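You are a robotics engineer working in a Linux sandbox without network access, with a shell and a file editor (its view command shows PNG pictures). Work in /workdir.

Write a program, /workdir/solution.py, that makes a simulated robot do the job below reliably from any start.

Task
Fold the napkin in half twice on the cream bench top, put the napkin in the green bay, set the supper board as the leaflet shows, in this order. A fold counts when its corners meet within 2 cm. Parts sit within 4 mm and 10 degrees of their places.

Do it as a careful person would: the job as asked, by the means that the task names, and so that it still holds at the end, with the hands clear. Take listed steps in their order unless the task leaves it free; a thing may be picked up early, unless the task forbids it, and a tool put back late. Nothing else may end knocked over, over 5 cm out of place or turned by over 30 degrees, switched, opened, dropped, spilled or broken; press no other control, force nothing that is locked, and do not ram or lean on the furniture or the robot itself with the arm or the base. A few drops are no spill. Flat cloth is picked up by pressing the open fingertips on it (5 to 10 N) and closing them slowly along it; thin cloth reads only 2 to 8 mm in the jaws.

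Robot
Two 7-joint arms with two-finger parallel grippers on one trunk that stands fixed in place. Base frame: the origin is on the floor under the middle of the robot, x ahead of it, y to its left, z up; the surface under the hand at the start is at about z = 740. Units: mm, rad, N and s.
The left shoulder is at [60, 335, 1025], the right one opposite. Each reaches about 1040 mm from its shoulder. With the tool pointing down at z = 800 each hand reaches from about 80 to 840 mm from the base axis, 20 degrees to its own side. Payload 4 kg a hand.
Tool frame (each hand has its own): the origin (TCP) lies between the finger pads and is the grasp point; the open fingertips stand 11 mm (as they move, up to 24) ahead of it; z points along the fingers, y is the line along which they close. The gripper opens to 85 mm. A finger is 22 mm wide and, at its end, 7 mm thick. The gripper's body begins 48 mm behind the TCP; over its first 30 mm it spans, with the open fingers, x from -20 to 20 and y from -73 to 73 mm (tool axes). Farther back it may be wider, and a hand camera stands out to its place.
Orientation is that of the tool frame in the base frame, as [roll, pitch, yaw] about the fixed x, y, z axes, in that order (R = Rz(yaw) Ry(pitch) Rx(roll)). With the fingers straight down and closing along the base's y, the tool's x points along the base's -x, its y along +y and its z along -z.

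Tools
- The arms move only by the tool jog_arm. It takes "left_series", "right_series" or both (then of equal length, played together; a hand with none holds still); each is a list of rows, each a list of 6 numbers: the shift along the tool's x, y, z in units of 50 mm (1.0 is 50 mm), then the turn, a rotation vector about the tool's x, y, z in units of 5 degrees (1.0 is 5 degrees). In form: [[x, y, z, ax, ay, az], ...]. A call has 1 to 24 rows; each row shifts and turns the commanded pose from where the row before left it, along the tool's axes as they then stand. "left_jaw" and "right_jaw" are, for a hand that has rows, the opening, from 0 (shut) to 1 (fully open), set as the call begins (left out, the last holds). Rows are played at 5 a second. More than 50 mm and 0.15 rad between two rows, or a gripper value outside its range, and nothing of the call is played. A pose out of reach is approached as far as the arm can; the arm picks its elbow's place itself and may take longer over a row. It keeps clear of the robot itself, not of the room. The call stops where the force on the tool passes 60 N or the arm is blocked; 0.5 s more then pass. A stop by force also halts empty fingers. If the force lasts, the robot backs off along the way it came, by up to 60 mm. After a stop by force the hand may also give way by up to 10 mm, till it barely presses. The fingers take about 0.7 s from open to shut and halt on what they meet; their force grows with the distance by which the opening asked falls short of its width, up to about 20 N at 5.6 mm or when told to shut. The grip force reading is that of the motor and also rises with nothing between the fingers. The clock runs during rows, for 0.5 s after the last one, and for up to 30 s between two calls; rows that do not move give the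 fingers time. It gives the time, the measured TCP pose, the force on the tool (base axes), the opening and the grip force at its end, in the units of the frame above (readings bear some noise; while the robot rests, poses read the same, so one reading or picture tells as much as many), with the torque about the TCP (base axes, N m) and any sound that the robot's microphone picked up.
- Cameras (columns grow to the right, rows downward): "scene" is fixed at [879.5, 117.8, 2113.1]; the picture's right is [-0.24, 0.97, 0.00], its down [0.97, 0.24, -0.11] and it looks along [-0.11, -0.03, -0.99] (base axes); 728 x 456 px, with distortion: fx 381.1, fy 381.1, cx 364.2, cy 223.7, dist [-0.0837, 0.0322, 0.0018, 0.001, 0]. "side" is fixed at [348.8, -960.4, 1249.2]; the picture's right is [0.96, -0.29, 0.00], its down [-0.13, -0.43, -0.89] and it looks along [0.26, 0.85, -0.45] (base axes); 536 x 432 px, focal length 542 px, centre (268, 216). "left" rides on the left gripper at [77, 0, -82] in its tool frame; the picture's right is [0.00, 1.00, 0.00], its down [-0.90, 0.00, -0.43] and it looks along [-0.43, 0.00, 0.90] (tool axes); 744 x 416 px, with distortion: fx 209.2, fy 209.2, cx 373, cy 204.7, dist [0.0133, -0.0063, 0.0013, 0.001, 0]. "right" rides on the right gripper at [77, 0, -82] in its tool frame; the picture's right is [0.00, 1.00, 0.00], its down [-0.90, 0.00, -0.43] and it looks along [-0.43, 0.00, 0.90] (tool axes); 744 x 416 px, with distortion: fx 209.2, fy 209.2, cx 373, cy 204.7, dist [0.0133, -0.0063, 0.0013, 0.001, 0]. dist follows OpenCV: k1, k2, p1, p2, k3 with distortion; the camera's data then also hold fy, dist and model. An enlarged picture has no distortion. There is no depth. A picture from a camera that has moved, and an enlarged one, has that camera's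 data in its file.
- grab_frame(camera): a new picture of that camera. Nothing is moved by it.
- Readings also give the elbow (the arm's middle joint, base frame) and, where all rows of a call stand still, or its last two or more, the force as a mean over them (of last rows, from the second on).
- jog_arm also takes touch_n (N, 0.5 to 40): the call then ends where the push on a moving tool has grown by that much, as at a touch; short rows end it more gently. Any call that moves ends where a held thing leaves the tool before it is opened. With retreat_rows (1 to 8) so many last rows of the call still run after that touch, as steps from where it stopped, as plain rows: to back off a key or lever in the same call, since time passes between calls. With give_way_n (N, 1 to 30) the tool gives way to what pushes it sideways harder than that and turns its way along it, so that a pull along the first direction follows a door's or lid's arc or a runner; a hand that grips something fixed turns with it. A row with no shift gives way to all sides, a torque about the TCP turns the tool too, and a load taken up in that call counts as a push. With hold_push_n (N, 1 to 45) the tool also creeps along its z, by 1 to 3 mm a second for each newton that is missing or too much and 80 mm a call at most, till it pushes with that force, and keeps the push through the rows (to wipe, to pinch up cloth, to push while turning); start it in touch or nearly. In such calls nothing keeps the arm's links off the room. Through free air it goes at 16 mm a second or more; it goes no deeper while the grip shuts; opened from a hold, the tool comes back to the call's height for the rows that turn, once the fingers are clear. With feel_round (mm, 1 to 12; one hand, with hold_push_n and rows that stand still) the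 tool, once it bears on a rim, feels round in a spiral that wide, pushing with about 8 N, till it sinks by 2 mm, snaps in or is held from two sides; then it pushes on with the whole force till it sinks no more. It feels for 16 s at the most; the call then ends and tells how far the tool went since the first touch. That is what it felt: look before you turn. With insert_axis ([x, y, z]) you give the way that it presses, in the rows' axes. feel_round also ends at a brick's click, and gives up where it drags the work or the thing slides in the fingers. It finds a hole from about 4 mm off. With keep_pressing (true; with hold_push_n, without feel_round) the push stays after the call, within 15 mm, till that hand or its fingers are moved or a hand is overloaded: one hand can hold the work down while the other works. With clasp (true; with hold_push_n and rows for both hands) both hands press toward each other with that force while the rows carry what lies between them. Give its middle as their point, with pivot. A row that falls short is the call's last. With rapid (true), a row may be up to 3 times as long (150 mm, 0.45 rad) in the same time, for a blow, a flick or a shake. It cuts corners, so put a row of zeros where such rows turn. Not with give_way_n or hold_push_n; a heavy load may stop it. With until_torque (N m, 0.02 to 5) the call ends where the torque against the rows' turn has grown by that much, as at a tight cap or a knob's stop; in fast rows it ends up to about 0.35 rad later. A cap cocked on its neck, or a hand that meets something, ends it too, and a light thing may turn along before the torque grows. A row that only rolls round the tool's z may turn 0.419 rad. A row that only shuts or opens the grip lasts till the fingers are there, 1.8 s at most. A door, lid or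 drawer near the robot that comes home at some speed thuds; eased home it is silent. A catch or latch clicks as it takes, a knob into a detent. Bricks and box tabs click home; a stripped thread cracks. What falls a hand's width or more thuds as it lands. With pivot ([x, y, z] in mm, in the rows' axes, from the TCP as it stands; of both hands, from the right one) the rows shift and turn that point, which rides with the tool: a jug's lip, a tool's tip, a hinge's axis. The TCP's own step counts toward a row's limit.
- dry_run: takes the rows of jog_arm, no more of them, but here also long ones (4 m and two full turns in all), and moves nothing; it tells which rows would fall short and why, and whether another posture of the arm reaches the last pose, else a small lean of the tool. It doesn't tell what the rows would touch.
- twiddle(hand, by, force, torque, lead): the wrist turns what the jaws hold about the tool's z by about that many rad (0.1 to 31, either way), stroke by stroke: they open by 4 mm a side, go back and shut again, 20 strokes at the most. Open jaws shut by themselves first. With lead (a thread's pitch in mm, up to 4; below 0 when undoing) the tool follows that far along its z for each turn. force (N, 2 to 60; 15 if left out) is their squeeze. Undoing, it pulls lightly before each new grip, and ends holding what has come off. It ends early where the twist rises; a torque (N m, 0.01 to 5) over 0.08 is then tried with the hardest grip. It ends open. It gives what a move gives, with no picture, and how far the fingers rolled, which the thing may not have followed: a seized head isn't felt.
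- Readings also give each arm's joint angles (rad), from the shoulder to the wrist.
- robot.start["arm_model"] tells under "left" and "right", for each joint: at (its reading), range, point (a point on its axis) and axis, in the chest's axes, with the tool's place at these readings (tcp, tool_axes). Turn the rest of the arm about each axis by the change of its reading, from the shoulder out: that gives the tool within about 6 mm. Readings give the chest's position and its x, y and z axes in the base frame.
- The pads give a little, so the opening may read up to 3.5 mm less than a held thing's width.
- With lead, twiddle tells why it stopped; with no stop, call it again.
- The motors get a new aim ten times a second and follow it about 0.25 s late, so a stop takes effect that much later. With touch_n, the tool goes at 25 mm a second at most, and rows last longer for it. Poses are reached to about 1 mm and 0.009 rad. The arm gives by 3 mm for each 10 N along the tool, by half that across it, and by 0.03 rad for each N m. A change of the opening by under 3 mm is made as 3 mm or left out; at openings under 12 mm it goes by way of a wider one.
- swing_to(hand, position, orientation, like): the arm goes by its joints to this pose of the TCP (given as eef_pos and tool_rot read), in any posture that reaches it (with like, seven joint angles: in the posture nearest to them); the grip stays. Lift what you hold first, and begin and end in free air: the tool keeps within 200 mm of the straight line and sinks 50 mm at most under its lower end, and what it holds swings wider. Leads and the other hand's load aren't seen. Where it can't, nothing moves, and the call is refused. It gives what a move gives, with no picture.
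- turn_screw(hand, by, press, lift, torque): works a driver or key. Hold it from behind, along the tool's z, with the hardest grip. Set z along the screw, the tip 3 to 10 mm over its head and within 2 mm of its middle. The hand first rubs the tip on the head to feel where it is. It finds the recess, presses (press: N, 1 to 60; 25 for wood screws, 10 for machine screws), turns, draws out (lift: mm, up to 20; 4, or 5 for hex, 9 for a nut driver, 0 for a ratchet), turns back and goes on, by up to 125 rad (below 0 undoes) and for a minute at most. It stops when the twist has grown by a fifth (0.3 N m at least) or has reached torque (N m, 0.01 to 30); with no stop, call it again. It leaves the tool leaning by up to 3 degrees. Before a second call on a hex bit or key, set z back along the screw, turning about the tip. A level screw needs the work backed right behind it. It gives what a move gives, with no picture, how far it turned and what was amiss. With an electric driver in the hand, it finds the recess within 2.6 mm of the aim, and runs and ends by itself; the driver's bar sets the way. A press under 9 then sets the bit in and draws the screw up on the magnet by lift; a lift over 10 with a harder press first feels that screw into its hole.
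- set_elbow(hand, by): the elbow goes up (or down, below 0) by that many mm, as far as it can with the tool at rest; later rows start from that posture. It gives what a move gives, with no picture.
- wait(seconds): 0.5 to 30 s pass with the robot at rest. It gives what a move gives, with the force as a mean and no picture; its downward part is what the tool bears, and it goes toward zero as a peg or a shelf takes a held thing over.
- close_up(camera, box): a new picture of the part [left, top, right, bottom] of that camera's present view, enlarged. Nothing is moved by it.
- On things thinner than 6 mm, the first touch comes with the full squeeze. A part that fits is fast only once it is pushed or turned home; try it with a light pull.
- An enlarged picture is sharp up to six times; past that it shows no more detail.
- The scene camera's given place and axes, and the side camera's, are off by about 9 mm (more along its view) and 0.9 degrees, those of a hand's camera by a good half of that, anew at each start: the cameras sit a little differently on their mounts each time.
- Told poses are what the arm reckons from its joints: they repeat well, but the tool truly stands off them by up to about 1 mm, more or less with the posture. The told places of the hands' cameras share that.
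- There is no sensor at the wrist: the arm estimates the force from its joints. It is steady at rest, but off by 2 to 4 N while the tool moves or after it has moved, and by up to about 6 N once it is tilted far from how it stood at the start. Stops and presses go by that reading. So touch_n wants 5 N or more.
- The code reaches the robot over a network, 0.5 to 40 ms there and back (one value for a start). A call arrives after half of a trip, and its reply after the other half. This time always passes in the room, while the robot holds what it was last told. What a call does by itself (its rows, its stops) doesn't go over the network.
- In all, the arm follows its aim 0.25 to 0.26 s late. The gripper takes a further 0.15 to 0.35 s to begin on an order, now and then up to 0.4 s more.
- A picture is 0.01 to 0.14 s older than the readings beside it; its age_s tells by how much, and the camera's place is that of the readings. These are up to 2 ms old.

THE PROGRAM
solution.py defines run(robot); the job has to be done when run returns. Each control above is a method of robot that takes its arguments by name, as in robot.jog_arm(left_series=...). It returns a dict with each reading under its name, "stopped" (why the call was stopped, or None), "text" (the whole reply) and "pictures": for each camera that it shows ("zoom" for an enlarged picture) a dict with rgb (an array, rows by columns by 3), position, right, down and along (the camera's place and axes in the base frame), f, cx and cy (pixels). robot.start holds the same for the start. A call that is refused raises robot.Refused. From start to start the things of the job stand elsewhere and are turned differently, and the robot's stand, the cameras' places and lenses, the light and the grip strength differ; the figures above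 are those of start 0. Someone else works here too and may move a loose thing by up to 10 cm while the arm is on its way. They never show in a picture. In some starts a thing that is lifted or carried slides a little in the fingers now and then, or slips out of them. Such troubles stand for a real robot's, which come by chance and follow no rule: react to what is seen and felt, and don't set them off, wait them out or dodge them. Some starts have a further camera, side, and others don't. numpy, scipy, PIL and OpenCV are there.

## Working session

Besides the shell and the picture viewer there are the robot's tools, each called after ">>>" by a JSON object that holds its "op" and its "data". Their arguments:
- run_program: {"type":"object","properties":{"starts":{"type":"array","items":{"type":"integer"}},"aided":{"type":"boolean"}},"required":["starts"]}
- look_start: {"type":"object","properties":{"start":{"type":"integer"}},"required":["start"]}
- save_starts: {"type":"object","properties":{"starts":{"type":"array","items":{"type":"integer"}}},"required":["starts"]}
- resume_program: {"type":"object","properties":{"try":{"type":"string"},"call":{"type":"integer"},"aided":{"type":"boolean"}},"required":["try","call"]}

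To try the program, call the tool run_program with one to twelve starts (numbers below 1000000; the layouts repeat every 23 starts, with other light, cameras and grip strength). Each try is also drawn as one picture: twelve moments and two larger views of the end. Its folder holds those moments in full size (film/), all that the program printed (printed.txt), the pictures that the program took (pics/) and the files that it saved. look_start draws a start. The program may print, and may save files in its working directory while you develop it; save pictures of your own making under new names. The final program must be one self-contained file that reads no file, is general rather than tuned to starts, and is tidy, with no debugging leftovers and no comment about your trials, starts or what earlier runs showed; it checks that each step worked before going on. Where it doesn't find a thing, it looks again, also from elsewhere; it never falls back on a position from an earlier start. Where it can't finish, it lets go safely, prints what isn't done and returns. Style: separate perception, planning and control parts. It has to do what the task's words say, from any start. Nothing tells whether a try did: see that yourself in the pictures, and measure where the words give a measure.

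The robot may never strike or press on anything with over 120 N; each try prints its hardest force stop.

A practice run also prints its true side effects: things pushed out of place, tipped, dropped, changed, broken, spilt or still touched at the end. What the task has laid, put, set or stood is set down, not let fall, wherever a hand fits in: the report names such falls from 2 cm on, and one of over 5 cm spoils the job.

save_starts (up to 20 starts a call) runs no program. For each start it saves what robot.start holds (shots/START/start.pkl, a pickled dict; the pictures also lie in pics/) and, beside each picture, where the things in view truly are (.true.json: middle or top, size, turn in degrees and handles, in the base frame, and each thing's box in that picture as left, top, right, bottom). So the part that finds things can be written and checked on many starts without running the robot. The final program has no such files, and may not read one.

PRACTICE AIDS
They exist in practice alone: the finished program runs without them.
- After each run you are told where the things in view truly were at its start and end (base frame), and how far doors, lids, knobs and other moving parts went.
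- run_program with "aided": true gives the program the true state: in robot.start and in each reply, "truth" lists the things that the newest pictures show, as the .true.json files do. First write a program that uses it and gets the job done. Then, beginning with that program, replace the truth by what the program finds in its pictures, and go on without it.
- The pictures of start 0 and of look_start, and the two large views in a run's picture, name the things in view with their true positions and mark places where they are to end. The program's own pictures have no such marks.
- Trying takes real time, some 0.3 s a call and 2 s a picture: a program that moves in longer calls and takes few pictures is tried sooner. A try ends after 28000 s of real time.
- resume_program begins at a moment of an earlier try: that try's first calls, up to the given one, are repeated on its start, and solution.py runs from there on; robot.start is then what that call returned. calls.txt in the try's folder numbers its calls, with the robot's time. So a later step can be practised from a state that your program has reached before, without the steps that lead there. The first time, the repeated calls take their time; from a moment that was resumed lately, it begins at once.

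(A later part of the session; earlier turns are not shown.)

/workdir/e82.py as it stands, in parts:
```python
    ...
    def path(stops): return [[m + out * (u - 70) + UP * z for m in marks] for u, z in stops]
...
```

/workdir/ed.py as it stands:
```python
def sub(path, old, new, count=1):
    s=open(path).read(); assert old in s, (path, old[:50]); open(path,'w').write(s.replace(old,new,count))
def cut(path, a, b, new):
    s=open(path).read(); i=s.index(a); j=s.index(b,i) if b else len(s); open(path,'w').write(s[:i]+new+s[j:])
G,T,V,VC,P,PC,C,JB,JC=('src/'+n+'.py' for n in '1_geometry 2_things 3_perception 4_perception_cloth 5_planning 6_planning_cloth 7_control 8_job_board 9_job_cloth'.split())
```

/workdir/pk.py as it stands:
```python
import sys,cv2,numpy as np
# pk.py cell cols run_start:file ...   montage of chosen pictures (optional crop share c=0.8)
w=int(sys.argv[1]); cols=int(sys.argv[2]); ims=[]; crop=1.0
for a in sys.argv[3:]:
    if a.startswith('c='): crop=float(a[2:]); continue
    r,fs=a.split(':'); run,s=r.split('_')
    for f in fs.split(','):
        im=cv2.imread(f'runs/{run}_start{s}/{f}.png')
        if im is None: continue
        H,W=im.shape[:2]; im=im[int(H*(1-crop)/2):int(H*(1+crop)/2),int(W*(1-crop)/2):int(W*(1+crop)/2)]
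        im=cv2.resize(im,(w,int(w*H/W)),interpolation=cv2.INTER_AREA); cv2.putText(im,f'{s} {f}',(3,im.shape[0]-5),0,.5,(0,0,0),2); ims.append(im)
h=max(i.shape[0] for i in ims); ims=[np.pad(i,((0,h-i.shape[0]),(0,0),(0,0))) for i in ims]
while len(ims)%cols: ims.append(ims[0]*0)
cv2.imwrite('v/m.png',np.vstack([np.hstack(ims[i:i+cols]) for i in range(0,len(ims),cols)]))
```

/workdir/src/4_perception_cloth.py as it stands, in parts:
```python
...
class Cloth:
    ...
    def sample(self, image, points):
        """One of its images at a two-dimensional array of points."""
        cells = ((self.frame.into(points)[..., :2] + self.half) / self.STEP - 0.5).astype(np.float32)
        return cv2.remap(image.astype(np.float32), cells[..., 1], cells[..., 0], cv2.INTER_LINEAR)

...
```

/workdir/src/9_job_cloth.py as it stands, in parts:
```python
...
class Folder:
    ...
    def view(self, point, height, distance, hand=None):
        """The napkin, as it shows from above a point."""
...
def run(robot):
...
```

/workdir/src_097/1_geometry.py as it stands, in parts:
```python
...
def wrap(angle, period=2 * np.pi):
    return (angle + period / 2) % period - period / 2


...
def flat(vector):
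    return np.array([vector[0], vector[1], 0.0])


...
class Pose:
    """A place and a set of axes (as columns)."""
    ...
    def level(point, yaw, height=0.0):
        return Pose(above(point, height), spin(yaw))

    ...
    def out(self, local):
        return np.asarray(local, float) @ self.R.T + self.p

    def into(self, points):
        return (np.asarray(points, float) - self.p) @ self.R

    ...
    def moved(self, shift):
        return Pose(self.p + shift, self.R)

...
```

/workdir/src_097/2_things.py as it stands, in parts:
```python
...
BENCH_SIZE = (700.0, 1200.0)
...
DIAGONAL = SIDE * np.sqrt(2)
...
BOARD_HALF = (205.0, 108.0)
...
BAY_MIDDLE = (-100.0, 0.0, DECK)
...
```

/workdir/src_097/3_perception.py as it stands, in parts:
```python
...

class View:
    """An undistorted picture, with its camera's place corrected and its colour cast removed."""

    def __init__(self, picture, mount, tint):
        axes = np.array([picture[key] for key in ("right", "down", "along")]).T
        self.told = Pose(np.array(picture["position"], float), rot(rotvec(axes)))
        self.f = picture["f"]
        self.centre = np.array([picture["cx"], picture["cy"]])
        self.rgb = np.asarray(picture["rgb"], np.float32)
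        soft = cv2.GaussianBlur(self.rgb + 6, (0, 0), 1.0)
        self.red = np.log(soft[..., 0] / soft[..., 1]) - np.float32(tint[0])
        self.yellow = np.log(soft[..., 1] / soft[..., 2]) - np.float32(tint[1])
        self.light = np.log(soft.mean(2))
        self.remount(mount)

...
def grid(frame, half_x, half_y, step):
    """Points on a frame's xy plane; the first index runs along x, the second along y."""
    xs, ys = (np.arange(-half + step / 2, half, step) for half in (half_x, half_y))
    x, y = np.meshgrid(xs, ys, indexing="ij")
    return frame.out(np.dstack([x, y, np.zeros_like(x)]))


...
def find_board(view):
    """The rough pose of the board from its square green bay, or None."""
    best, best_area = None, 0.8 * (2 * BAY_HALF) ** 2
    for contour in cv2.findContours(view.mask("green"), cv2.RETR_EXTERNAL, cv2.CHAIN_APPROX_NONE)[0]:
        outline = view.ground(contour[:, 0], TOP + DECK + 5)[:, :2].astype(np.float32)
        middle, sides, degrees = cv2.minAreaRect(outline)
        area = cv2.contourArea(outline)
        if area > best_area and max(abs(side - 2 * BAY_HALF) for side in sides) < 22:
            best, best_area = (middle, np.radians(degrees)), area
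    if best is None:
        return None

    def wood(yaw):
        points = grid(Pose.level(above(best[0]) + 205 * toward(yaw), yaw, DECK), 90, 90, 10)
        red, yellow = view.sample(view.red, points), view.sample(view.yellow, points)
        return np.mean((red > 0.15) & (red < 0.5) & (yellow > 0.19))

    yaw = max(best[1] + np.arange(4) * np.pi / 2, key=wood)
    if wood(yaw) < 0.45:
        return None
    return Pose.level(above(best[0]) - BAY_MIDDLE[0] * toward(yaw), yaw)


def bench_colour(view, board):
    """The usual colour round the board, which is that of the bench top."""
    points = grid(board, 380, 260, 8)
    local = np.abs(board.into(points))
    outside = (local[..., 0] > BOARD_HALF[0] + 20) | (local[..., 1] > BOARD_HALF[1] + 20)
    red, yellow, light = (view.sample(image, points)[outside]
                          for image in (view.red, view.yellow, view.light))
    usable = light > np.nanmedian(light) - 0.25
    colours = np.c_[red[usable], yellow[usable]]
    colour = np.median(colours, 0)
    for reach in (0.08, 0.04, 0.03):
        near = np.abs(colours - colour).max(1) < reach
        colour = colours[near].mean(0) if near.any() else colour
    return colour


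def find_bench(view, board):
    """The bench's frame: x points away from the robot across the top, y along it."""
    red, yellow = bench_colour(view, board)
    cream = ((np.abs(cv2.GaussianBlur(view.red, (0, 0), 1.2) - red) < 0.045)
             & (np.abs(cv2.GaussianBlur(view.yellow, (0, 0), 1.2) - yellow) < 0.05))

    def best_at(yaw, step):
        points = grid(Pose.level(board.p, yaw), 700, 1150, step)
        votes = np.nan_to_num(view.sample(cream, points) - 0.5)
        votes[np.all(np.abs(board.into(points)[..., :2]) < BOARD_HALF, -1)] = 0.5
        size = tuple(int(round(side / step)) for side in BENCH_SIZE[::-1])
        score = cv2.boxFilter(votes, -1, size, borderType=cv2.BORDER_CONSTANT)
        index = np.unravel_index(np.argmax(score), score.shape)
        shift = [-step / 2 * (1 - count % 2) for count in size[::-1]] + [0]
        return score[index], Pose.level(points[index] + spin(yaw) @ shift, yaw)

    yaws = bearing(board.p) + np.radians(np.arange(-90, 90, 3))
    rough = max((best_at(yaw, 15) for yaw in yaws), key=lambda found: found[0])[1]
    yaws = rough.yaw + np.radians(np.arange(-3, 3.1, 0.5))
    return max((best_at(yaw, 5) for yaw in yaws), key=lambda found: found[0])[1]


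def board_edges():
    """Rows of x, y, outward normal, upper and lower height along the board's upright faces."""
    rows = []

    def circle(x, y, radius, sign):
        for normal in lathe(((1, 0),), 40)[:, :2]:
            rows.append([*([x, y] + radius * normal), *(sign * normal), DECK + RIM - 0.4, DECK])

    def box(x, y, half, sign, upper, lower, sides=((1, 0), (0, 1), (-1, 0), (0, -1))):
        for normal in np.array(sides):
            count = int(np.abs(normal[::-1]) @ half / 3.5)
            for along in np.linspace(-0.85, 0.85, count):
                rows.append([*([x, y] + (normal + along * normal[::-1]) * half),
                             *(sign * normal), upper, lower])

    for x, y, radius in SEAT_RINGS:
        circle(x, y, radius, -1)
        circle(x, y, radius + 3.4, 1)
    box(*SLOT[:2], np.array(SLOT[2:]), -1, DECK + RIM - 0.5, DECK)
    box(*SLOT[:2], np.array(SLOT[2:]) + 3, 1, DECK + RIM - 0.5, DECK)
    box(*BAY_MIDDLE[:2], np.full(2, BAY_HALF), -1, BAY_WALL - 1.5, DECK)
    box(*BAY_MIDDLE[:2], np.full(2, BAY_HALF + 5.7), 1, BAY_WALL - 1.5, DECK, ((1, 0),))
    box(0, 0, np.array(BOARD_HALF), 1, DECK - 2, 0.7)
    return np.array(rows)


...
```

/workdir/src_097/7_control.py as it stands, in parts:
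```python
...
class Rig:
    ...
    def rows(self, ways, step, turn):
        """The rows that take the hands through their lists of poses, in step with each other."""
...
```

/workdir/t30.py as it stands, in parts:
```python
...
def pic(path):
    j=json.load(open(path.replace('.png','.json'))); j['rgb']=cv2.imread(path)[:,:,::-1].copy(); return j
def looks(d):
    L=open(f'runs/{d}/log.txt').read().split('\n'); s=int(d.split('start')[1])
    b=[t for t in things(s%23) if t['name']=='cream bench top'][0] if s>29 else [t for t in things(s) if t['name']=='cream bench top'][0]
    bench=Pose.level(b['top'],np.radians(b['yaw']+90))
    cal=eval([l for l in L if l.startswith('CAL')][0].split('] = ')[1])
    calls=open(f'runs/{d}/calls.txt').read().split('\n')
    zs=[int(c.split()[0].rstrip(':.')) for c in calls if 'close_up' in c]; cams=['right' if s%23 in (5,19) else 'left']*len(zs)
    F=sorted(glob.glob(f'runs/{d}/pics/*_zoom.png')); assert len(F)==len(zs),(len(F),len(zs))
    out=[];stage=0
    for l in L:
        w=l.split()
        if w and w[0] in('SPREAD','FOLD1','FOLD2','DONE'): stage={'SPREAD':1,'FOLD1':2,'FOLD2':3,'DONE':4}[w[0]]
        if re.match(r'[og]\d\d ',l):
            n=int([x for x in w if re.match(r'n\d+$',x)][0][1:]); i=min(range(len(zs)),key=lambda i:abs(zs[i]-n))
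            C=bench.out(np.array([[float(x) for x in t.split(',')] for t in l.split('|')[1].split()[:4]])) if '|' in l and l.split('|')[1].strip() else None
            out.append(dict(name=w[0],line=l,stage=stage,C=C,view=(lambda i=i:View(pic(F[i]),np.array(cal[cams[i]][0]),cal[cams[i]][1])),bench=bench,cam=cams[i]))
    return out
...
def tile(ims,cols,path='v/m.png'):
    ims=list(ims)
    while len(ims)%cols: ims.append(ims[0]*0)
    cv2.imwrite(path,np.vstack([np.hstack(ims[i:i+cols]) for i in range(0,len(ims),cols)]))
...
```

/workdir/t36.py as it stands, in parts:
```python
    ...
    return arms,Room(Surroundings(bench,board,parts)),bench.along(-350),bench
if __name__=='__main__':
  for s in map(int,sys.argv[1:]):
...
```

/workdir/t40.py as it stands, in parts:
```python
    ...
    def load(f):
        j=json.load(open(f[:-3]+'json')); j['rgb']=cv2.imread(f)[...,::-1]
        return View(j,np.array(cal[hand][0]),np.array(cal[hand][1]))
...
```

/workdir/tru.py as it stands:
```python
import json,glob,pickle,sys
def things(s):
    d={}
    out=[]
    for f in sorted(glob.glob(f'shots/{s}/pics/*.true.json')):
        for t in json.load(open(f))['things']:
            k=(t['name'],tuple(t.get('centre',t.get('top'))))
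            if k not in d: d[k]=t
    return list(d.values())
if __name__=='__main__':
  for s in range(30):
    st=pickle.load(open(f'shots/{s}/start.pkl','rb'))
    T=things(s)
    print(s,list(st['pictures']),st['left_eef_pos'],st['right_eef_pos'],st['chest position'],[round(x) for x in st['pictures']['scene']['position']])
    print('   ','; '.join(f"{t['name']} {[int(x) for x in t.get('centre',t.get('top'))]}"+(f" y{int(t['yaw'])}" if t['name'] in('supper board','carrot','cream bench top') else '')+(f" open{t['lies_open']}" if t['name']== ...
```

```bash
cd /workdir && cat > t43.py <<'EOF'
exec(open('t30.py').read())
# bench finder on all saved whole scene zooms
import sys
def first_scenes():
    for d in sorted(glob.glob('runs/*_start*')):
        if int(d.split('/')[1][:3])<86: continue
        F=sorted(glob.glob(d+'/pics/*_zoom.json'))
        calls=open(d+'/calls.txt').read().split('\n')
        sc=[f for f in F[:12] if json.load(open(f))['position'][2]>1700]
        if len(sc)>=2: yield d,sc[1].replace('.json','.png')
def truth(s):
    b=[t for t in things(s%23) if t['name']=='cream bench top'][0]; return Pose.level(b['top'],np.radians(b['yaw']+90))
if __name__=='__main__':
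    seen=set(); ims=[]
    for d,f in first_scenes():
        s=int(d.split('start')[1])
        if s in seen: continue
        seen.add(s); v=View(pic(f),np.zeros(6),(0,0)); b=find_board(v)
        if b is None: print(s,'no board'); continue
        B=find_bench(v,b); T=truth(s); e=T.into(B.p)[:2]; a=np.degrees(wrap(B.yaw-T.yaw))
        sat=(v.sample(v.rgb[...,0],grid(T,330,580,10))>252).mean()
        print('%d:%d,%d,%.1f,sat%.2f'%(s,*e,a,sat),end='  ')
EOF
python3 t43.py
```

```text
0:14,-3,0.2,sat0.00  10:3,-9,0.2,sat0.00  2:10,8,-0.4,sat0.00  7:-19,-3,-0.0,sat0.00  11:4,12,0.2,sat0.00  13:22,0,0.9,sat0.00  18:4,9,-0.4,sat0.00  19:29,51,-1.2,sat0.19  3:-9,-14,-0.4,sat0.00  5:9,19,-0.3,sat0.00  1:2,-19,0.8,sat0.00  20:2,-4,-0.2,sat0.00  4:10,-18,0.2,sat0.00  6:-28,40,-0.2,sat0.00  8:-8,7,0.4,sat0.00  46:8,16,0.7,sat0.00  47:12,-12,-0.1,sat0.00  51:-16,-1,1.1,sat0.00  55:-8,7,-0.9,sat0.02  56 no board
57:1,9,-0.5,sat0.00  58:24,-20,0.0,sat0.06  60:8,-2,-0.0,sat0.00  61:2,7,0.1,sat0.00  62:41,0,-0.7,sat0.03  65:-9,14,1.1,sat0.00  66:-5,-1,-0.6,sat0.00  71:11,-2,0.5,sat0.05  72:14,-12,-0.5,sat0.06  73:7,13,0.1,sat0.00  75:22,-14,0.3,sat0.00  76:8,12,0.4,sat0.01  77:0,20,-0.0,sat0.05  82:-10,0,0.0,sat0.00  84:22,6,0.1,sat0.00  86:-30,-1,-0.3,sat0.00  89:-26,7,0.2,sat0.01  33:8,-8,-0.0,sat0.00  38:4,-2,0.2,sat0.00  100:5,-20,-0.3,sat0.00  101:0,11,-0.1,sat0.00  102:9,-10,-1.2,sat0.00  103:9,-5,-0.5,sat0.00  104:-45,0,-0.4,sat0.00  105:-8,-9,-0.4,sat0.00  106:17,37,-1.0,sat0.00  107:22,-11,0.1,sat0.00  108:12,19,1.3,sat0.00  109:24,4,-0.7,sat0.00  110:0,19,0.3,sat0.00  111:-2,8,-0.2,sat0.00  112:-9,12,-0.5,sat0.00  113:9,-16,0.3,sat0.04  114:17,0,0.0,sat0.01  115:-2,10,1.1,sat0.04  116:13,5,-1.0,sat0.00  117:18,14,0.3,sat0.01  118:-23,21,0.2,sat0.00  119:24,-5,0.6,sat0.00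  120:2,19,-0.3,sat0.00  121:33,0,-0.1,sat0.00  122:-8,26,-0.7,sat0.00  123:4,-21,-0.3,sat0.11  208:-22,7,0.5,sat0.03  210:-15,-32,0.6,sat0.00  211:8,-10,0.3,sat0.00  212:-11,-3,0.4,sat0.00  217:16,19,-0.8,sat0.00  220:9,31,-0.3,sat0.00  226:-9,3,0.6,sat0.00  227:-443,-1459,-45.7,sat0.50  231:-9,7,0.1,sat0.01  235:-28,29,-0.5,sat0.00  249:5,-12,0.6,sat0.08  250:-2,-1,0.2,sat0.00  
```

```bash
cd /workdir && cat > t44.py <<'EOF'
__name__='x'; exec(open('t43.py').read())
ims=[]
for d,f in first_scenes():
    if d[5:] not in ('111_start227','087_start19','098_start123'): continue
    v=View(pic(f),np.zeros(6),(0,0)); b=find_board(v); red,yellow=bench_colour(v,b); print(d,red,yellow)
    T=truth(int(d.split('start')[1]))
    for y in (-500,-250,0,250,500):
        P=T.out([[(x,y,0) for x in (-320,-100,290)]]); print(y,np.dstack([v.sample(v.rgb[...,k],P) for k in range(3)]).round()[0].tolist(),v.sample(v.red,P).round(2),v.sample(v.yellow,P).round(2))
    cream=((np.abs(cv2.GaussianBlur(v.red,(0,0),1.2)-red)<0.045)&(np.abs(cv2.GaussianBlur(v.yellow,(0,0),1.2)-yellow)<0.05))
    ims+=[cv2.resize(x,(500,310)) for x in (v.rgb[...,::-1].astype(np.uint8),np.dstack([cream*255]*3).astype(np.uint8),np.dstack([np.clip(128+v.yellow*600,0,255)]*3).astype(np.uint8))]
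tile(ims,3)
EOF
python3 t44.py
```

```text
runs/087_start19 0.09178938 0.167531
-500 [[240.0, 225.0, 208.0], [229.0, 220.0, 219.0], [193.0, 174.0, 144.0]] [[0.06 0.04 0.1 ]] [[0.07 0.01 0.18]]
-250 [[227.0, 207.0, 176.0], [164.0, 117.0, 77.0], [229.0, 217.0, 205.0]] [[0.09 0.31 0.05]] [[0.15 0.39 0.06]]
0 [[249.0, 230.0, 195.0], [67.0, 117.0, 90.0], [63.0, 82.0, 64.0]] [[ 0.07 -0.52 -0.19]] [[0.16 0.25 0.22]]
250 [[255.0, 242.0, 206.0], [80.0, 21.0, 17.0], [245.0, 224.0, 189.0]] [[0.05 0.79 0.08]] [[0.16 0.12 0.17]]
500 [[255.0, 255.0, 234.0], [255.0, 253.0, 217.0], [252.0, 233.0, 197.0]] [[-0.    0.01  0.08]] [[0.09 0.15 0.16]]
runs/098_start123 0.08025464 0.128577
-500 [[216.0, 199.0, 174.0], [204.0, 188.0, 164.0], [192.0, 177.0, 155.0]] [[0.08 0.08 0.08]] [[0.13 0.14 0.13]]
-250 [[197.0, 182.0, 160.0], [138.0, 100.0, 69.0], [210.0, 203.0, 199.0]] [[0.08 0.29 0.04]] [[0.13 0.33 0.02]]
0 [[217.0, 200.0, 174.0], [86.0, 91.0, 72.0], [196.0, 188.0, 185.0]] [[ 0.08 -0.06  0.04]] [[0.13 0.22 0.02]]
250 [[247.0, 227.0, 202.0], [161.0, 123.0, 113.0], [235.0, 218.0, 192.0]] [[0.08 0.31 0.07]] [[0.12 0.07 0.13]]
500 [[254.0, 254.0, 234.0], [253.0, 245.0, 217.0], [244.0, 226.0, 198.0]] [[-0.    0.03  0.07]] [[0.08 0.12 0.13]]
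runs/111_start227 0.078436315 0.15346907
-500 [[253.0, 234.0, 199.0], [235.0, 211.0, 176.0], [186.0, 162.0, 133.0]] [[0.08 0.1  0.13]] [[0.16 0.18 0.19]]
-250 [[230.0, 209.0, 177.0], [198.0, 149.0, 108.0], [138.0, 119.0, 99.0]] [[0.09 0.28 0.12]] [[0.17 0.31 0.15]]
0 [[255.0, 255.0, 235.0], [83.0, 135.0, 107.0], [253.0, 236.0, 208.0]] [[ 0.   -0.46  0.07]] [[0.08 0.22 0.12]]
250 [[255.0, 255.0, 248.0], [140.0, 64.0, 62.0], [255.0, 254.0, 226.0]] [[0.   0.68 0.  ]] [[0.03 0.02 0.12]]
500 [[255.0, 255.0, 255.0], [255.0, 254.0, 254.0], [254.0, 255.0, 229.0]] [[ 0.  0. -0.]] [[-0.   -0.    0.11]]
```

View /workdir/v/m.png

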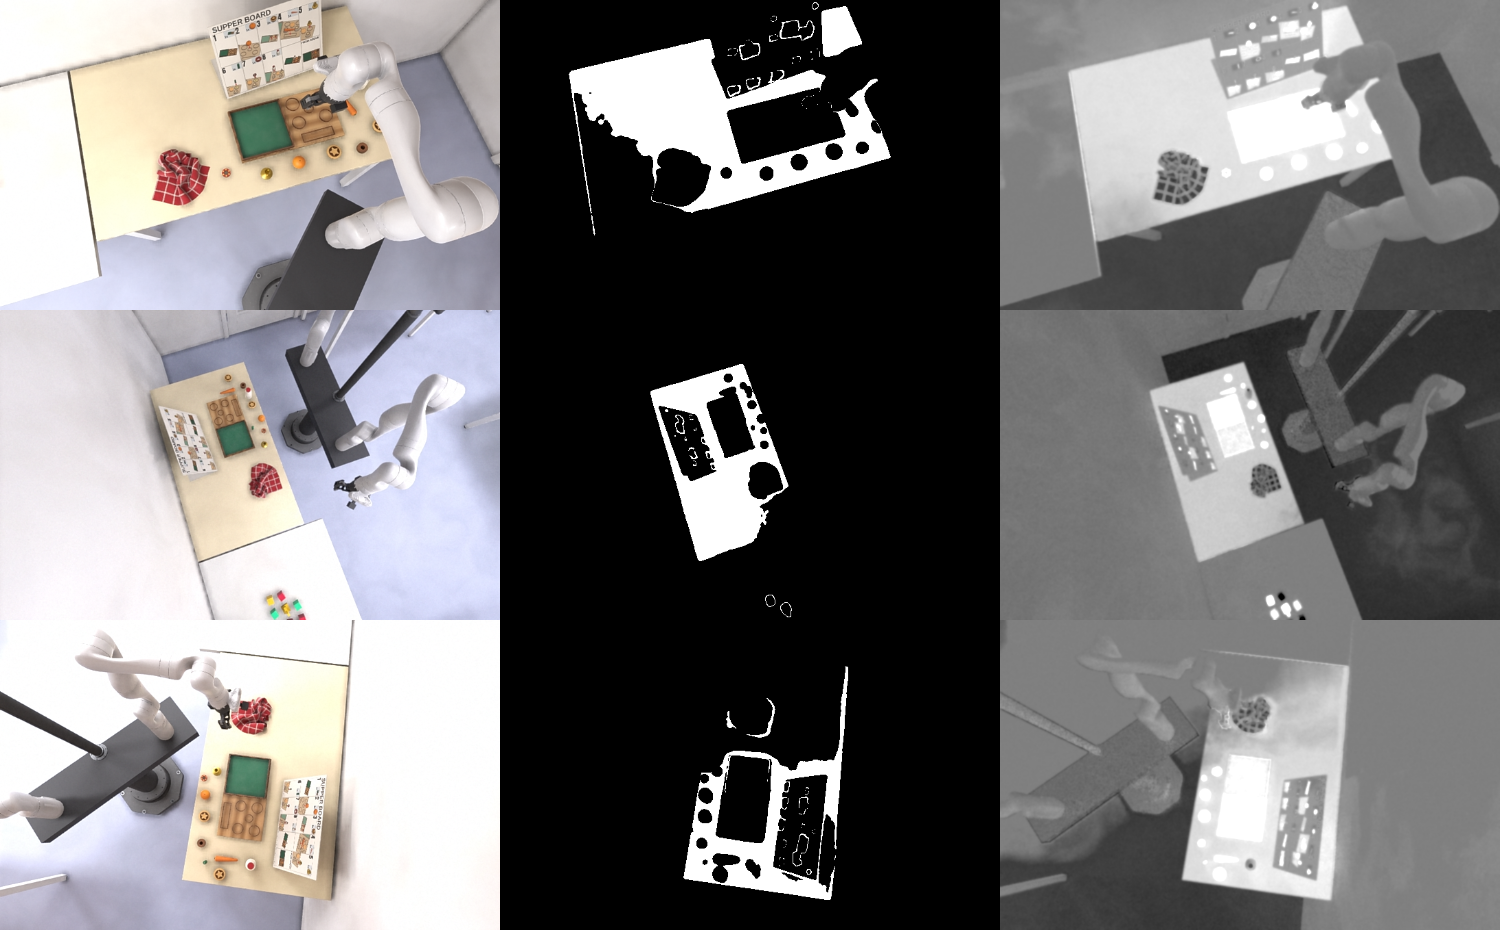

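```bash
cd /workdir && cat > t45.py <<'EOF'
__name__='x'; exec(open('t43.py').read())
seen=set(); rows=[]
for d in sorted(glob.glob('runs/*_start*')):
    s=int(d.split('start')[1])
    if int(d.split('/')[1][:3])<86 or s in seen or 'resumed' in d: continue
    F=sorted(glob.glob(d+'/pics/*_zoom.json'))
    if len(F)<20: continue
    seen.add(s); T=truth(s); best=(0,0,0,'')
    for f in F[:45]:
        if json.load(open(f))['position'][2]>1700: continue
        v=View(pic(f.replace('.json','.png')),np.zeros(6),(0,0)); P=grid(T,340,590,10)
        R,G,B=(v.sample(v.rgb[...,k],P) for k in range(3)); ok=np.isfinite(R)
        if ok.sum()<200: continue
        best=max(best,((R[ok]>253).mean(),(G[ok]>253).mean(),np.percentile(R[ok],90),f))
    rows.append((*best,s))
rows.sort(reverse=True)
for r in rows[:8]: print(np.round(r[:3],2),r[3:])
print(len(rows),np.percentile([r[2] for r in rows],[0,10,50,90,100]))
EOF
python3 t45.py
```

```text
[  0.67   0.28 255.  ] ('runs/111_start249/pics/082_zoom.json', 249)
[  0.51   0.27 255.  ] ('runs/093_start82/pics/175_zoom.json', 82)
[4.90e-01 1.80e-01 2.55e+02] ('runs/098_start116/pics/154_zoom.json', 116)
[  0.43   0.34 255.  ] ('runs/111_start250/pics/222_zoom.json', 250)
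[4.10e-01 1.50e-01 2.55e+02] ('runs/093_start73/pics/230_zoom.json', 73)
[4.10e-01 1.70e-01 2.55e+02] ('runs/097_start106/pics/057_zoom.json', 106)
[4.00e-01 2.50e-01 2.55e+02] ('runs/091_start4/pics/137_zoom.json', 4)
[3.80e-01 2.30e-01 2.55e+02] ('runs/098_start119/pics/048_zoom.json', 119)
75 [178.77656555 204.09843445 252.57528687 255.         255.        ]
```

```bash
cd /workdir && python3 pk.py 500 3 111_249:pics/082_zoom 093_82:pics/175_zoom 098_116:pics/154_zoom 111_250:pics/222_zoom 097_106:pics/057_zoom 098_119:pics/048_zoom
```

```text
(no output)
```

View /workdir/v/m.png

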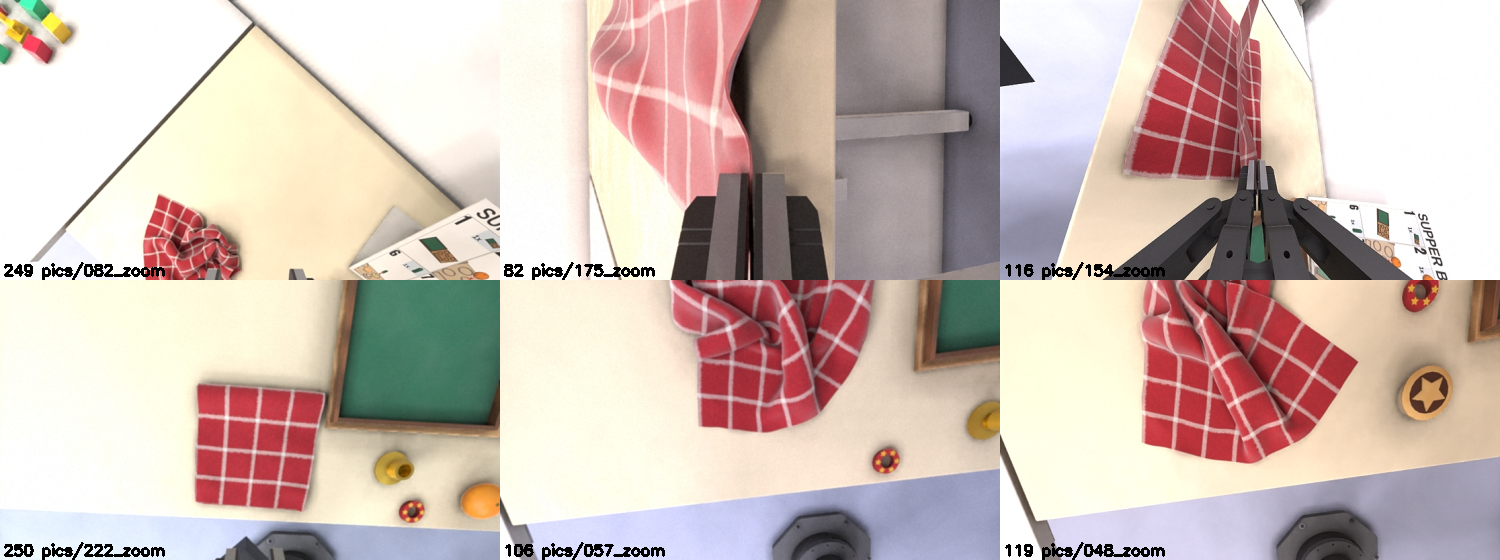

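```bash
cd /workdir && cat > /tmp/e.py <<'EOF'
import sys; sys.path.insert(0,'/workdir')
from ed import *
cut(V,'''    red, yellow, light = (view.sample(image, points)[outside]''','''    colours = np.c_''','''    red, yellow, light, peak = (view.sample(image, points)[outside]
                                for image in (view.red, view.yellow, view.light, view.rgb.max(2)))
    usable = (light > np.nanmedian(light) - 0.25) & (peak <= max(BURNT, np.nanpercentile(peak, 30)))
''')
cut(V,'''def find_bench(view, board):''','''        index = np.unravel_index(np.argmax(score)''','''def find_bench(view, board):
    """The frame of the bench that bears the board: x points away from the robot across the top, y along it."""
    red, yellow = (cv2.GaussianBlur(image, (0, 0), 1.2) - usual
                   for image, usual in zip((view.red, view.yellow), bench_colour(view, board)))
    cream = (np.abs(yellow) < 0.06) & (red < 0.06) & ((red > -0.045) | (view.rgb[..., 0] > BURNT))
    ballot = np.where(cream, 0.5, np.where(view.rgb[..., 1] > BURNT, 0.0, -0.5))

    def best_at(yaw, step):
        frame = Pose.level(board.p, yaw)
        points = grid(frame, 700, 1150, step)
        votes = np.nan_to_num(view.sample(ballot, points))
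        votes[np.all(np.abs(board.into(points)[..., :2]) < BOARD_HALF, -1)] = 0.5
        size = tuple(int(round(side / step)) for side in BENCH_SIZE[::-1])
        score = cv2.boxFilter(votes, -1, size, borderType=cv2.BORDER_CONSTANT)
        score[np.any(np.abs(frame.into(points)[..., :2]) > np.divide(BENCH_SIZE, 2) - min(BOARD_HALF), -1)] = -1
''')
sub(V,'''

class View:''','''BURNT = 252.0   # a brighter pixel may have lost its colour


class View:''')
EOF
python3 /tmp/e.py && sed -n 1,12p src/3_perception.py && python3 t43.py
```

```text
# ======================================================================================
# Perception
# ======================================================================================

LEVER = 200.0   # turns are fitted as arcs at this radius, so that all unknowns are in mm
BURNT = 252.0   # a brighter pixel may have lost its colour


class View:
    """An undistorted picture, with its camera's place corrected and its colour cast removed."""

    def __init__(self, picture, mount, tint):
0:14,1,0.2,sat0.00  10:3,-9,0.2,sat0.00  2:10,8,-0.4,sat0.00  7:-19,-3,-0.0,sat0.00  11:4,12,0.2,sat0.00  13:22,0,0.9,sat0.00  18:4,9,-0.4,sat0.00  19:30,96,-1.2,sat0.19  3:-11,-13,0.1,sat0.00  5:9,19,-0.3,sat0.00  1:2,-19,0.8,sat0.00  20:2,-4,-0.2,sat0.00  4:10,-18,0.2,sat0.00  6:-28,40,-0.2,sat0.00  8:-8,12,0.4,sat0.00  46:8,16,0.7,sat0.00  47:12,-12,-0.1,sat0.00  51:-16,-1,1.1,sat0.00  55:-10,8,-0.4,sat0.02  56 no board
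57:1,9,-0.5,sat0.00  58:24,-20,0.0,sat0.06  60:8,-2,-0.0,sat0.00  61:2,7,0.1,sat0.00  62:41,0,-0.7,sat0.03  65:-9,14,1.1,sat0.00  66:-5,-1,-0.6,sat0.00  71:11,7,0.5,sat0.05  72:18,-16,-0.0,sat0.06  73:7,13,0.1,sat0.00  75:22,-14,0.3,sat0.00  76:8,12,0.4,sat0.01  77:0,20,-0.0,sat0.05  82:-10,0,0.0,sat0.00  84:22,6,0.1,sat0.00  86:-30,-1,-0.3,sat0.00  89:-31,12,0.2,sat0.01  33:8,-8,-0.0,sat0.00  38:4,-2,0.2,sat0.00  100:5,-20,-0.3,sat0.00  101:0,11,-0.1,sat0.00  102:9,-10,-1.2,sat0.00  103:9,-5,-0.5,sat0.00  104:-45,0,-0.4,sat0.00  105:-8,-9,-0.4,sat0.00  106:17,37,-1.0,sat0.00  107:22,-11,0.1,sat0.00  108:12,19,1.3,sat0.00  109:24,4,-0.7,sat0.00  110:0,19,0.3,sat0.00  111:-2,8,-0.2,sat0.00  112:-9,12,-0.5,sat0.00  113:9,-16,0.3,sat0.04  114:17,0,0.0,sat0.01  115:-2,10,1.1,sat0.04  116:13,5,-1.0,sat0.00  117:18,19,0.3,sat0.01  118:-23,21,0.2,sat0.00  119:24,-5,0.6,sat0.00  120:2,19,-0.3,sat0.00  121:33,0,-0.1,sat0.00  122:-8,26,-0.7,sat0.00  123:4,-21,-0.3,sat0.11  208:-22,12,0.5,sat0.03  210:-15,-32,0.6,sat0.00  211:8,-10,0.3,sat0.00  212:-11,-3,0.4,sat0.00  217:16,19,-0.8,sat0.00  220:9,31,-0.3,sat0.00  226:-9,3,0.6,sat0.00  227:10,9,-0.2,sat0.50  231:-9,7,0.1,sat0.01  235:-23,28,-0.5,sat0.00  249:5,-12,0.6,sat0.08  250:-2,-1,0.2,sat0.00  
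```

```bash
cd /workdir && cat > t46.py <<'EOF'
__name__='x'; exec(open('t43.py').read())
base=open('src/3_perception.py').read(); a=base.index('def find_bench'); fb=base[a:base.index('def board_edges')]
data=[];seen=set()
for d,f in first_scenes():
    s=int(d.split('start')[1])
    if s in seen: continue
    seen.add(s); v=View(pic(f),np.zeros(6),(0,0)); b=find_board(v)
    if b is None: print('no board',d,f); continue
    tb=[t for t in things(s%23) if t['name']=='green bay'][0]
    data.append((s,v,b,flat(np.array(tb['top'])-b.out(BAY_MIDDLE))))
for burnt in (0.0,-0.3,-0.45):
    exec(fb.replace('BURNT, 0.0, -0.5','BURNT, %s, -0.5'%burnt))
    E=[]
    for s,v,b,off in data:
        B=find_bench(v,b).moved(off); T=truth(s); E.append((s,*T.into(B.p)[:2].round(),round(np.degrees(wrap(B.yaw-T.yaw)),1)))
    E=np.array(E); print(burnt,np.abs(E[:,1:]).mean(0).round(2),E[np.argsort(-np.abs(E[:,1:3]).max(1))[:5]].tolist())
EOF
python3 t46.py
```

```text
no board runs/092_start56 runs/092_start56/pics/039_zoom.png
0.0 [3.32 5.54 0.41] [[19.0, 1.0, 73.0, -1.2], [6.0, -5.0, 15.0, -0.2], [120.0, -0.0, 14.0, -0.3], [220.0, 6.0, 14.0, -0.3], [108.0, 3.0, 13.0, 1.3]]
-0.3 [3.2  4.92 0.41] [[19.0, -0.0, 33.0, -1.2], [6.0, -5.0, 15.0, -0.2], [120.0, -0.0, 14.0, -0.3], [220.0, 6.0, 14.0, -0.3], [108.0, 3.0, 13.0, 1.3]]
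-0.45 [ 3.11 10.86  0.41] [[227.0, 3.0, -445.0, -0.2], [19.0, -0.0, 28.0, -1.2], [6.0, -5.0, 15.0, -0.2], [120.0, -0.0, 14.0, -0.3], [220.0, 6.0, 14.0, -0.3]]
```

```bash
cd /workdir && python3 - <<'EOF'
import sys; sys.path.insert(0,'/workdir')
from ed import *
sub(V,'BURNT, 0.0, -0.5))','BURNT, -0.25, -0.5))')
sub(V,'votes = np.nan_to_num(view.sample(ballot, points))','votes = np.nan_to_num(view.sample(ballot, points), nan=-0.25)')
sub('t46.py',"for burnt in (0.0,-0.3,-0.45):\n    exec(fb.replace('BURNT, 0.0, -0.5','BURNT, %s, -0.5'%burnt))","for burnt in (-0.15,-0.25,-0.4):\n    exec(fb.replace('-0.25','%s'%burnt))")
EOF
python3 t46.py; python3 - <<'EOF'
import glob,os,subprocess
os.chdir('/workdir')
F=sorted(glob.glob('runs/111_start220/o*.png')); print(len(F))
subprocess.run(['python3','pk.py','300','6','111_220:'+','.join(os.path.basename(f)[:-4] for f in F[:12])])
EOF
grep -v "twisted\|press" runs/111_start220/log.txt | cut -c1-190 | sed -n 2,36p
```

```text
no board runs/092_start56 runs/092_start56/pics/039_zoom.png
-0.15 [3.14 5.47 0.42] [[19.0, 1.0, 68.0, -1.2], [6.0, -5.0, 15.0, -0.2], [120.0, -0.0, 14.0, -0.3], [220.0, 6.0, 14.0, -0.3], [108.0, 3.0, 13.0, 1.3]]
-0.25 [2.95 4.93 0.42] [[19.0, -0.0, 33.0, -1.2], [6.0, 0.0, 15.0, -0.2], [120.0, -0.0, 14.0, -0.3], [220.0, 6.0, 14.0, -0.3], [108.0, 3.0, 13.0, 1.3]]
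-0.4 [2.81 4.8  0.42] [[19.0, -0.0, 28.0, -1.2], [6.0, 0.0, 15.0, -0.2], [120.0, -0.0, 14.0, -0.3], [220.0, 6.0, 14.0, -0.3], [108.0, 3.0, 13.0, 1.3]]
20
front (array([ -0.4, 211.1,   0. ]), 0.12) [-6.7  0.   0. ]
  station 157.0 114.0 [0.6, 0.4, 0.3, 0.4, 0.2, 0.4, 0.4, 0.5, 1.1, 1.7, 2.4]
o00 t77 n43 0.35  box 195 212 | -158,215,1 -102,188,15 -159,75,1 -291,273,1 10:64
  hems None
  pull [[82, 49], [142, 214], [297, 299], [485, 249]]
  pinch [('left', 0.0, 17.4)]
  pinch [('left', 2.0, 20.8)]
o01 t121 n67 0.57  box 241 286 | -92,337,1 -119,333,12 -75,586,0 161,436,28 10:29
  hems ([[530.0, 242.0], [283.0, 392.0]], (12.0, 0.0))
  slide {'left': [[290, 347], [244, 349]]}
o02 t136 n77 0.64  box 267 283 | -92,337,1 -125,330,12 -125,586,0 167,479,1 10:35
  hems ([[520.0, 284.0], [232.0, 392.0]], (0.0, 0.0))
  slide {'left': [[248, 349], [89, 325]]}
o03 t153 n87 0.75  box 283 298 | -94,334,1 -183,303,32 -292,553,1 17,587,1 
  hems ([[370.0, 393.0], [66.0, 358.0]], (0.0, 0.0))
  slide {'left': [[100, 327], [39, 283]]}
o04 t170 n97 0.76  box 282 298 | -93,334,1 -191,287,32 -357,503,1 -64,607,1 
  hems ([[290.0, 411.0], [-0.0, 308.0]], (0.0, 0.0))
  slide {'left': [[274, 368], [320, 361]]}
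o05 t185 n107 0.80  box 288 302 | -94,336,1 -197,289,31 -321,533,1 -14,599,1 
  hems ([[341.0, 402.0], [36.0, 338.0]], (0.0, 0.0))
  slide {'left': [[73, 310], [37, 279]]}
o06 t198 n117 0.78  box 286 300 | -94,335,1 -198,281,33 -358,499,1 -64,607,1 
  hems ([[290.0, 411.0], [-1.0, 304.0]], (0.0, 0.0))
  slide {'left': [[274, 368], [320, 360]]}
o07 t213 n127 0.81  box 292 302 | -93,335,0 -204,285,31 -321,532,1 -14,598,1 
  hems ([[340.0, 400.0], [36.0, 337.0]], (0.0, 0.0))
  slide {'left': [[73, 309], [38, 278]]}
o08 t226 n137 0.81  box 290 300 | -92,334,1 -205,276,32 -359,497,1 -66,607,1 
  hems ([[288.0, 411.0], [-2.0, 302.0]], (0.0, 0.0))
  slide {'left': [[272, 368], [318, 361]]}
o09 t241 n147 0.84  box 296 303 | -91,333,1 -211,282,31 -321,533,1 -15,599,1 
  hems ([[340.0, 401.0], [36.0, 338.0]], (0.0, 0.0))
  slide {'left': [[72, 310], [37, 280]]}
o10 t254 n157 0.83  box 295 298 | -90,333,1 -213,272,33 -359,499,1 -66,607,1 
```

View /workdir/v/m.png

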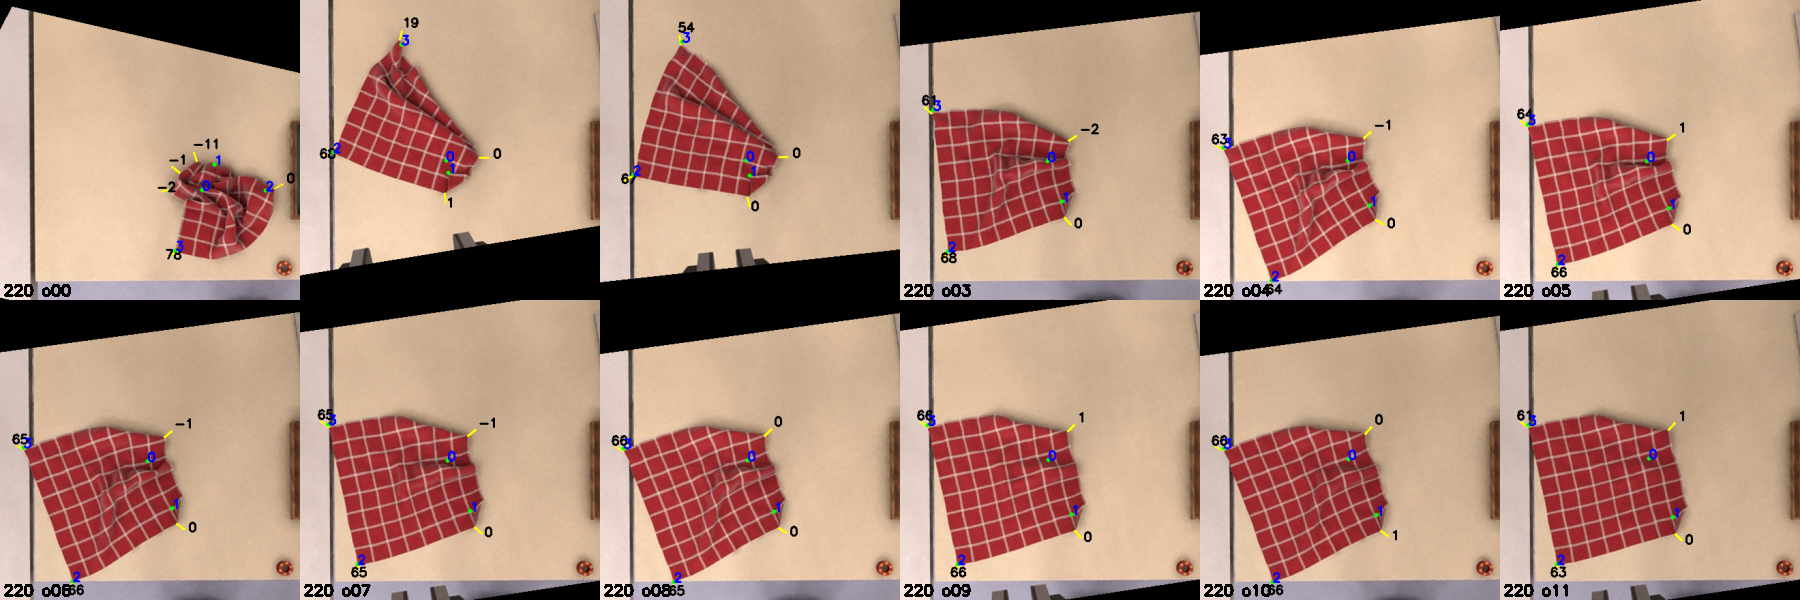

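```bash
cd /workdir && sed -i 's/BURNT, -0.25, -0.5/BURNT, -0.3, -0.5/; s/nan=-0.25/nan=-0.3/' src/3_perception.py
grep -v "twisted\|press\|over \|   at " runs/111_start249/log.txt | cut -c1-250 | sed -n 12,30p; python3 pk.py 400 4 111_249:o03,o04,o05,o06,s00,s01,s02,s03
```

```text
  slide {'left': [[38, 30], [21, -13]]}
   NOTE 78 {'left hand out of reach, approached as far as the arm can': 'row 4 (row 4: joint 4 at its end (1 is at the shoulder); short by 29.0 mm and 0.0 rad)'}
   NOTE 79 {'left hand out of reach, approached as far as the arm can': 'row 1 (row 1: joint 4 at its end (1 is at the shoulder); short by 21.0 mm and 0.0 rad)'}
o03 t136 n84 0.50  box 225 267 | -140,284,1 -130,207,3 -373,250,0 -178,492,1 10:78
  hems ([[169.0, 233.0], [-21.0, -9.0]], (0.0, 0.0))
  slide {'left': [[191, 184], [46, 210]], 'right': [[32, -19], [27, -53]]}
o04 t172 n100 0.59  box 242 277 | -144,322,1 -107,250,6 -365,188,-22 -346,498,1 
  hems ([[2.0, 236.0], [-8.0, -68.0]], (0.0, 30.0))
  slide {'left': [[38, 201], [26, 203]], 'right': [[94, -49], [103, -47]]}
   NOTE 111 {'left hand out of reach, approached as far as the arm can': 'row 3 (row 3: joint 4 at its end (1 is at the shoulder); short by 21.0 mm and 0.0 rad)'}
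   NOTE 112 {'left hand out of reach, approached as far as the arm can': 'row 1 (row 1: joint 4 at its end (1 is at the shoulder); short by 21.0 mm and 0.0 rad)'}
o05 t201 n116 0.59  box 244 279 | -150,331,0 -105,262,13 -368,183,-14 -360,495,-7 
  hem [[-23.0, 225.0], [-27.0, -71.0]] [0. 1.] [[200,74,0],[245,6,13],[-17,-76,-14],[-13,236,-7]]
   shut [(1.7, array([ 0.1, -0.3, -0.1]), [1.5, -0.6, -2.4]), (1.7, array([-0.5, -0.6, -0.3]), [-0.1, -1.4, 0.9])] s00  z 0 13 4 3  [[200,74,0],[245,6,13],[-24,-76,4],[-13,236,3]]
TAKEN 127
   hang s01  z 23 22 337 330  [[-62,220,23],[-26,-64,22],[-38,-73,337],[-33,237,330]]
   lower [[21.0, 235.0], [25.0, -69.0]] [1. 3.] s02  z 1 1 83 79  [[16,236,1],[19,-71,1],[103,-75,83],[110,237,79]]
   down [[15,236,1],[19,-71,1],[38,-73,25],[38,248,19]]
o06 t278 n149 0.48  box 151 307 | -333,495,1 -332,187,1 -333,189,1 -316,504,4 21:2 30:20
```

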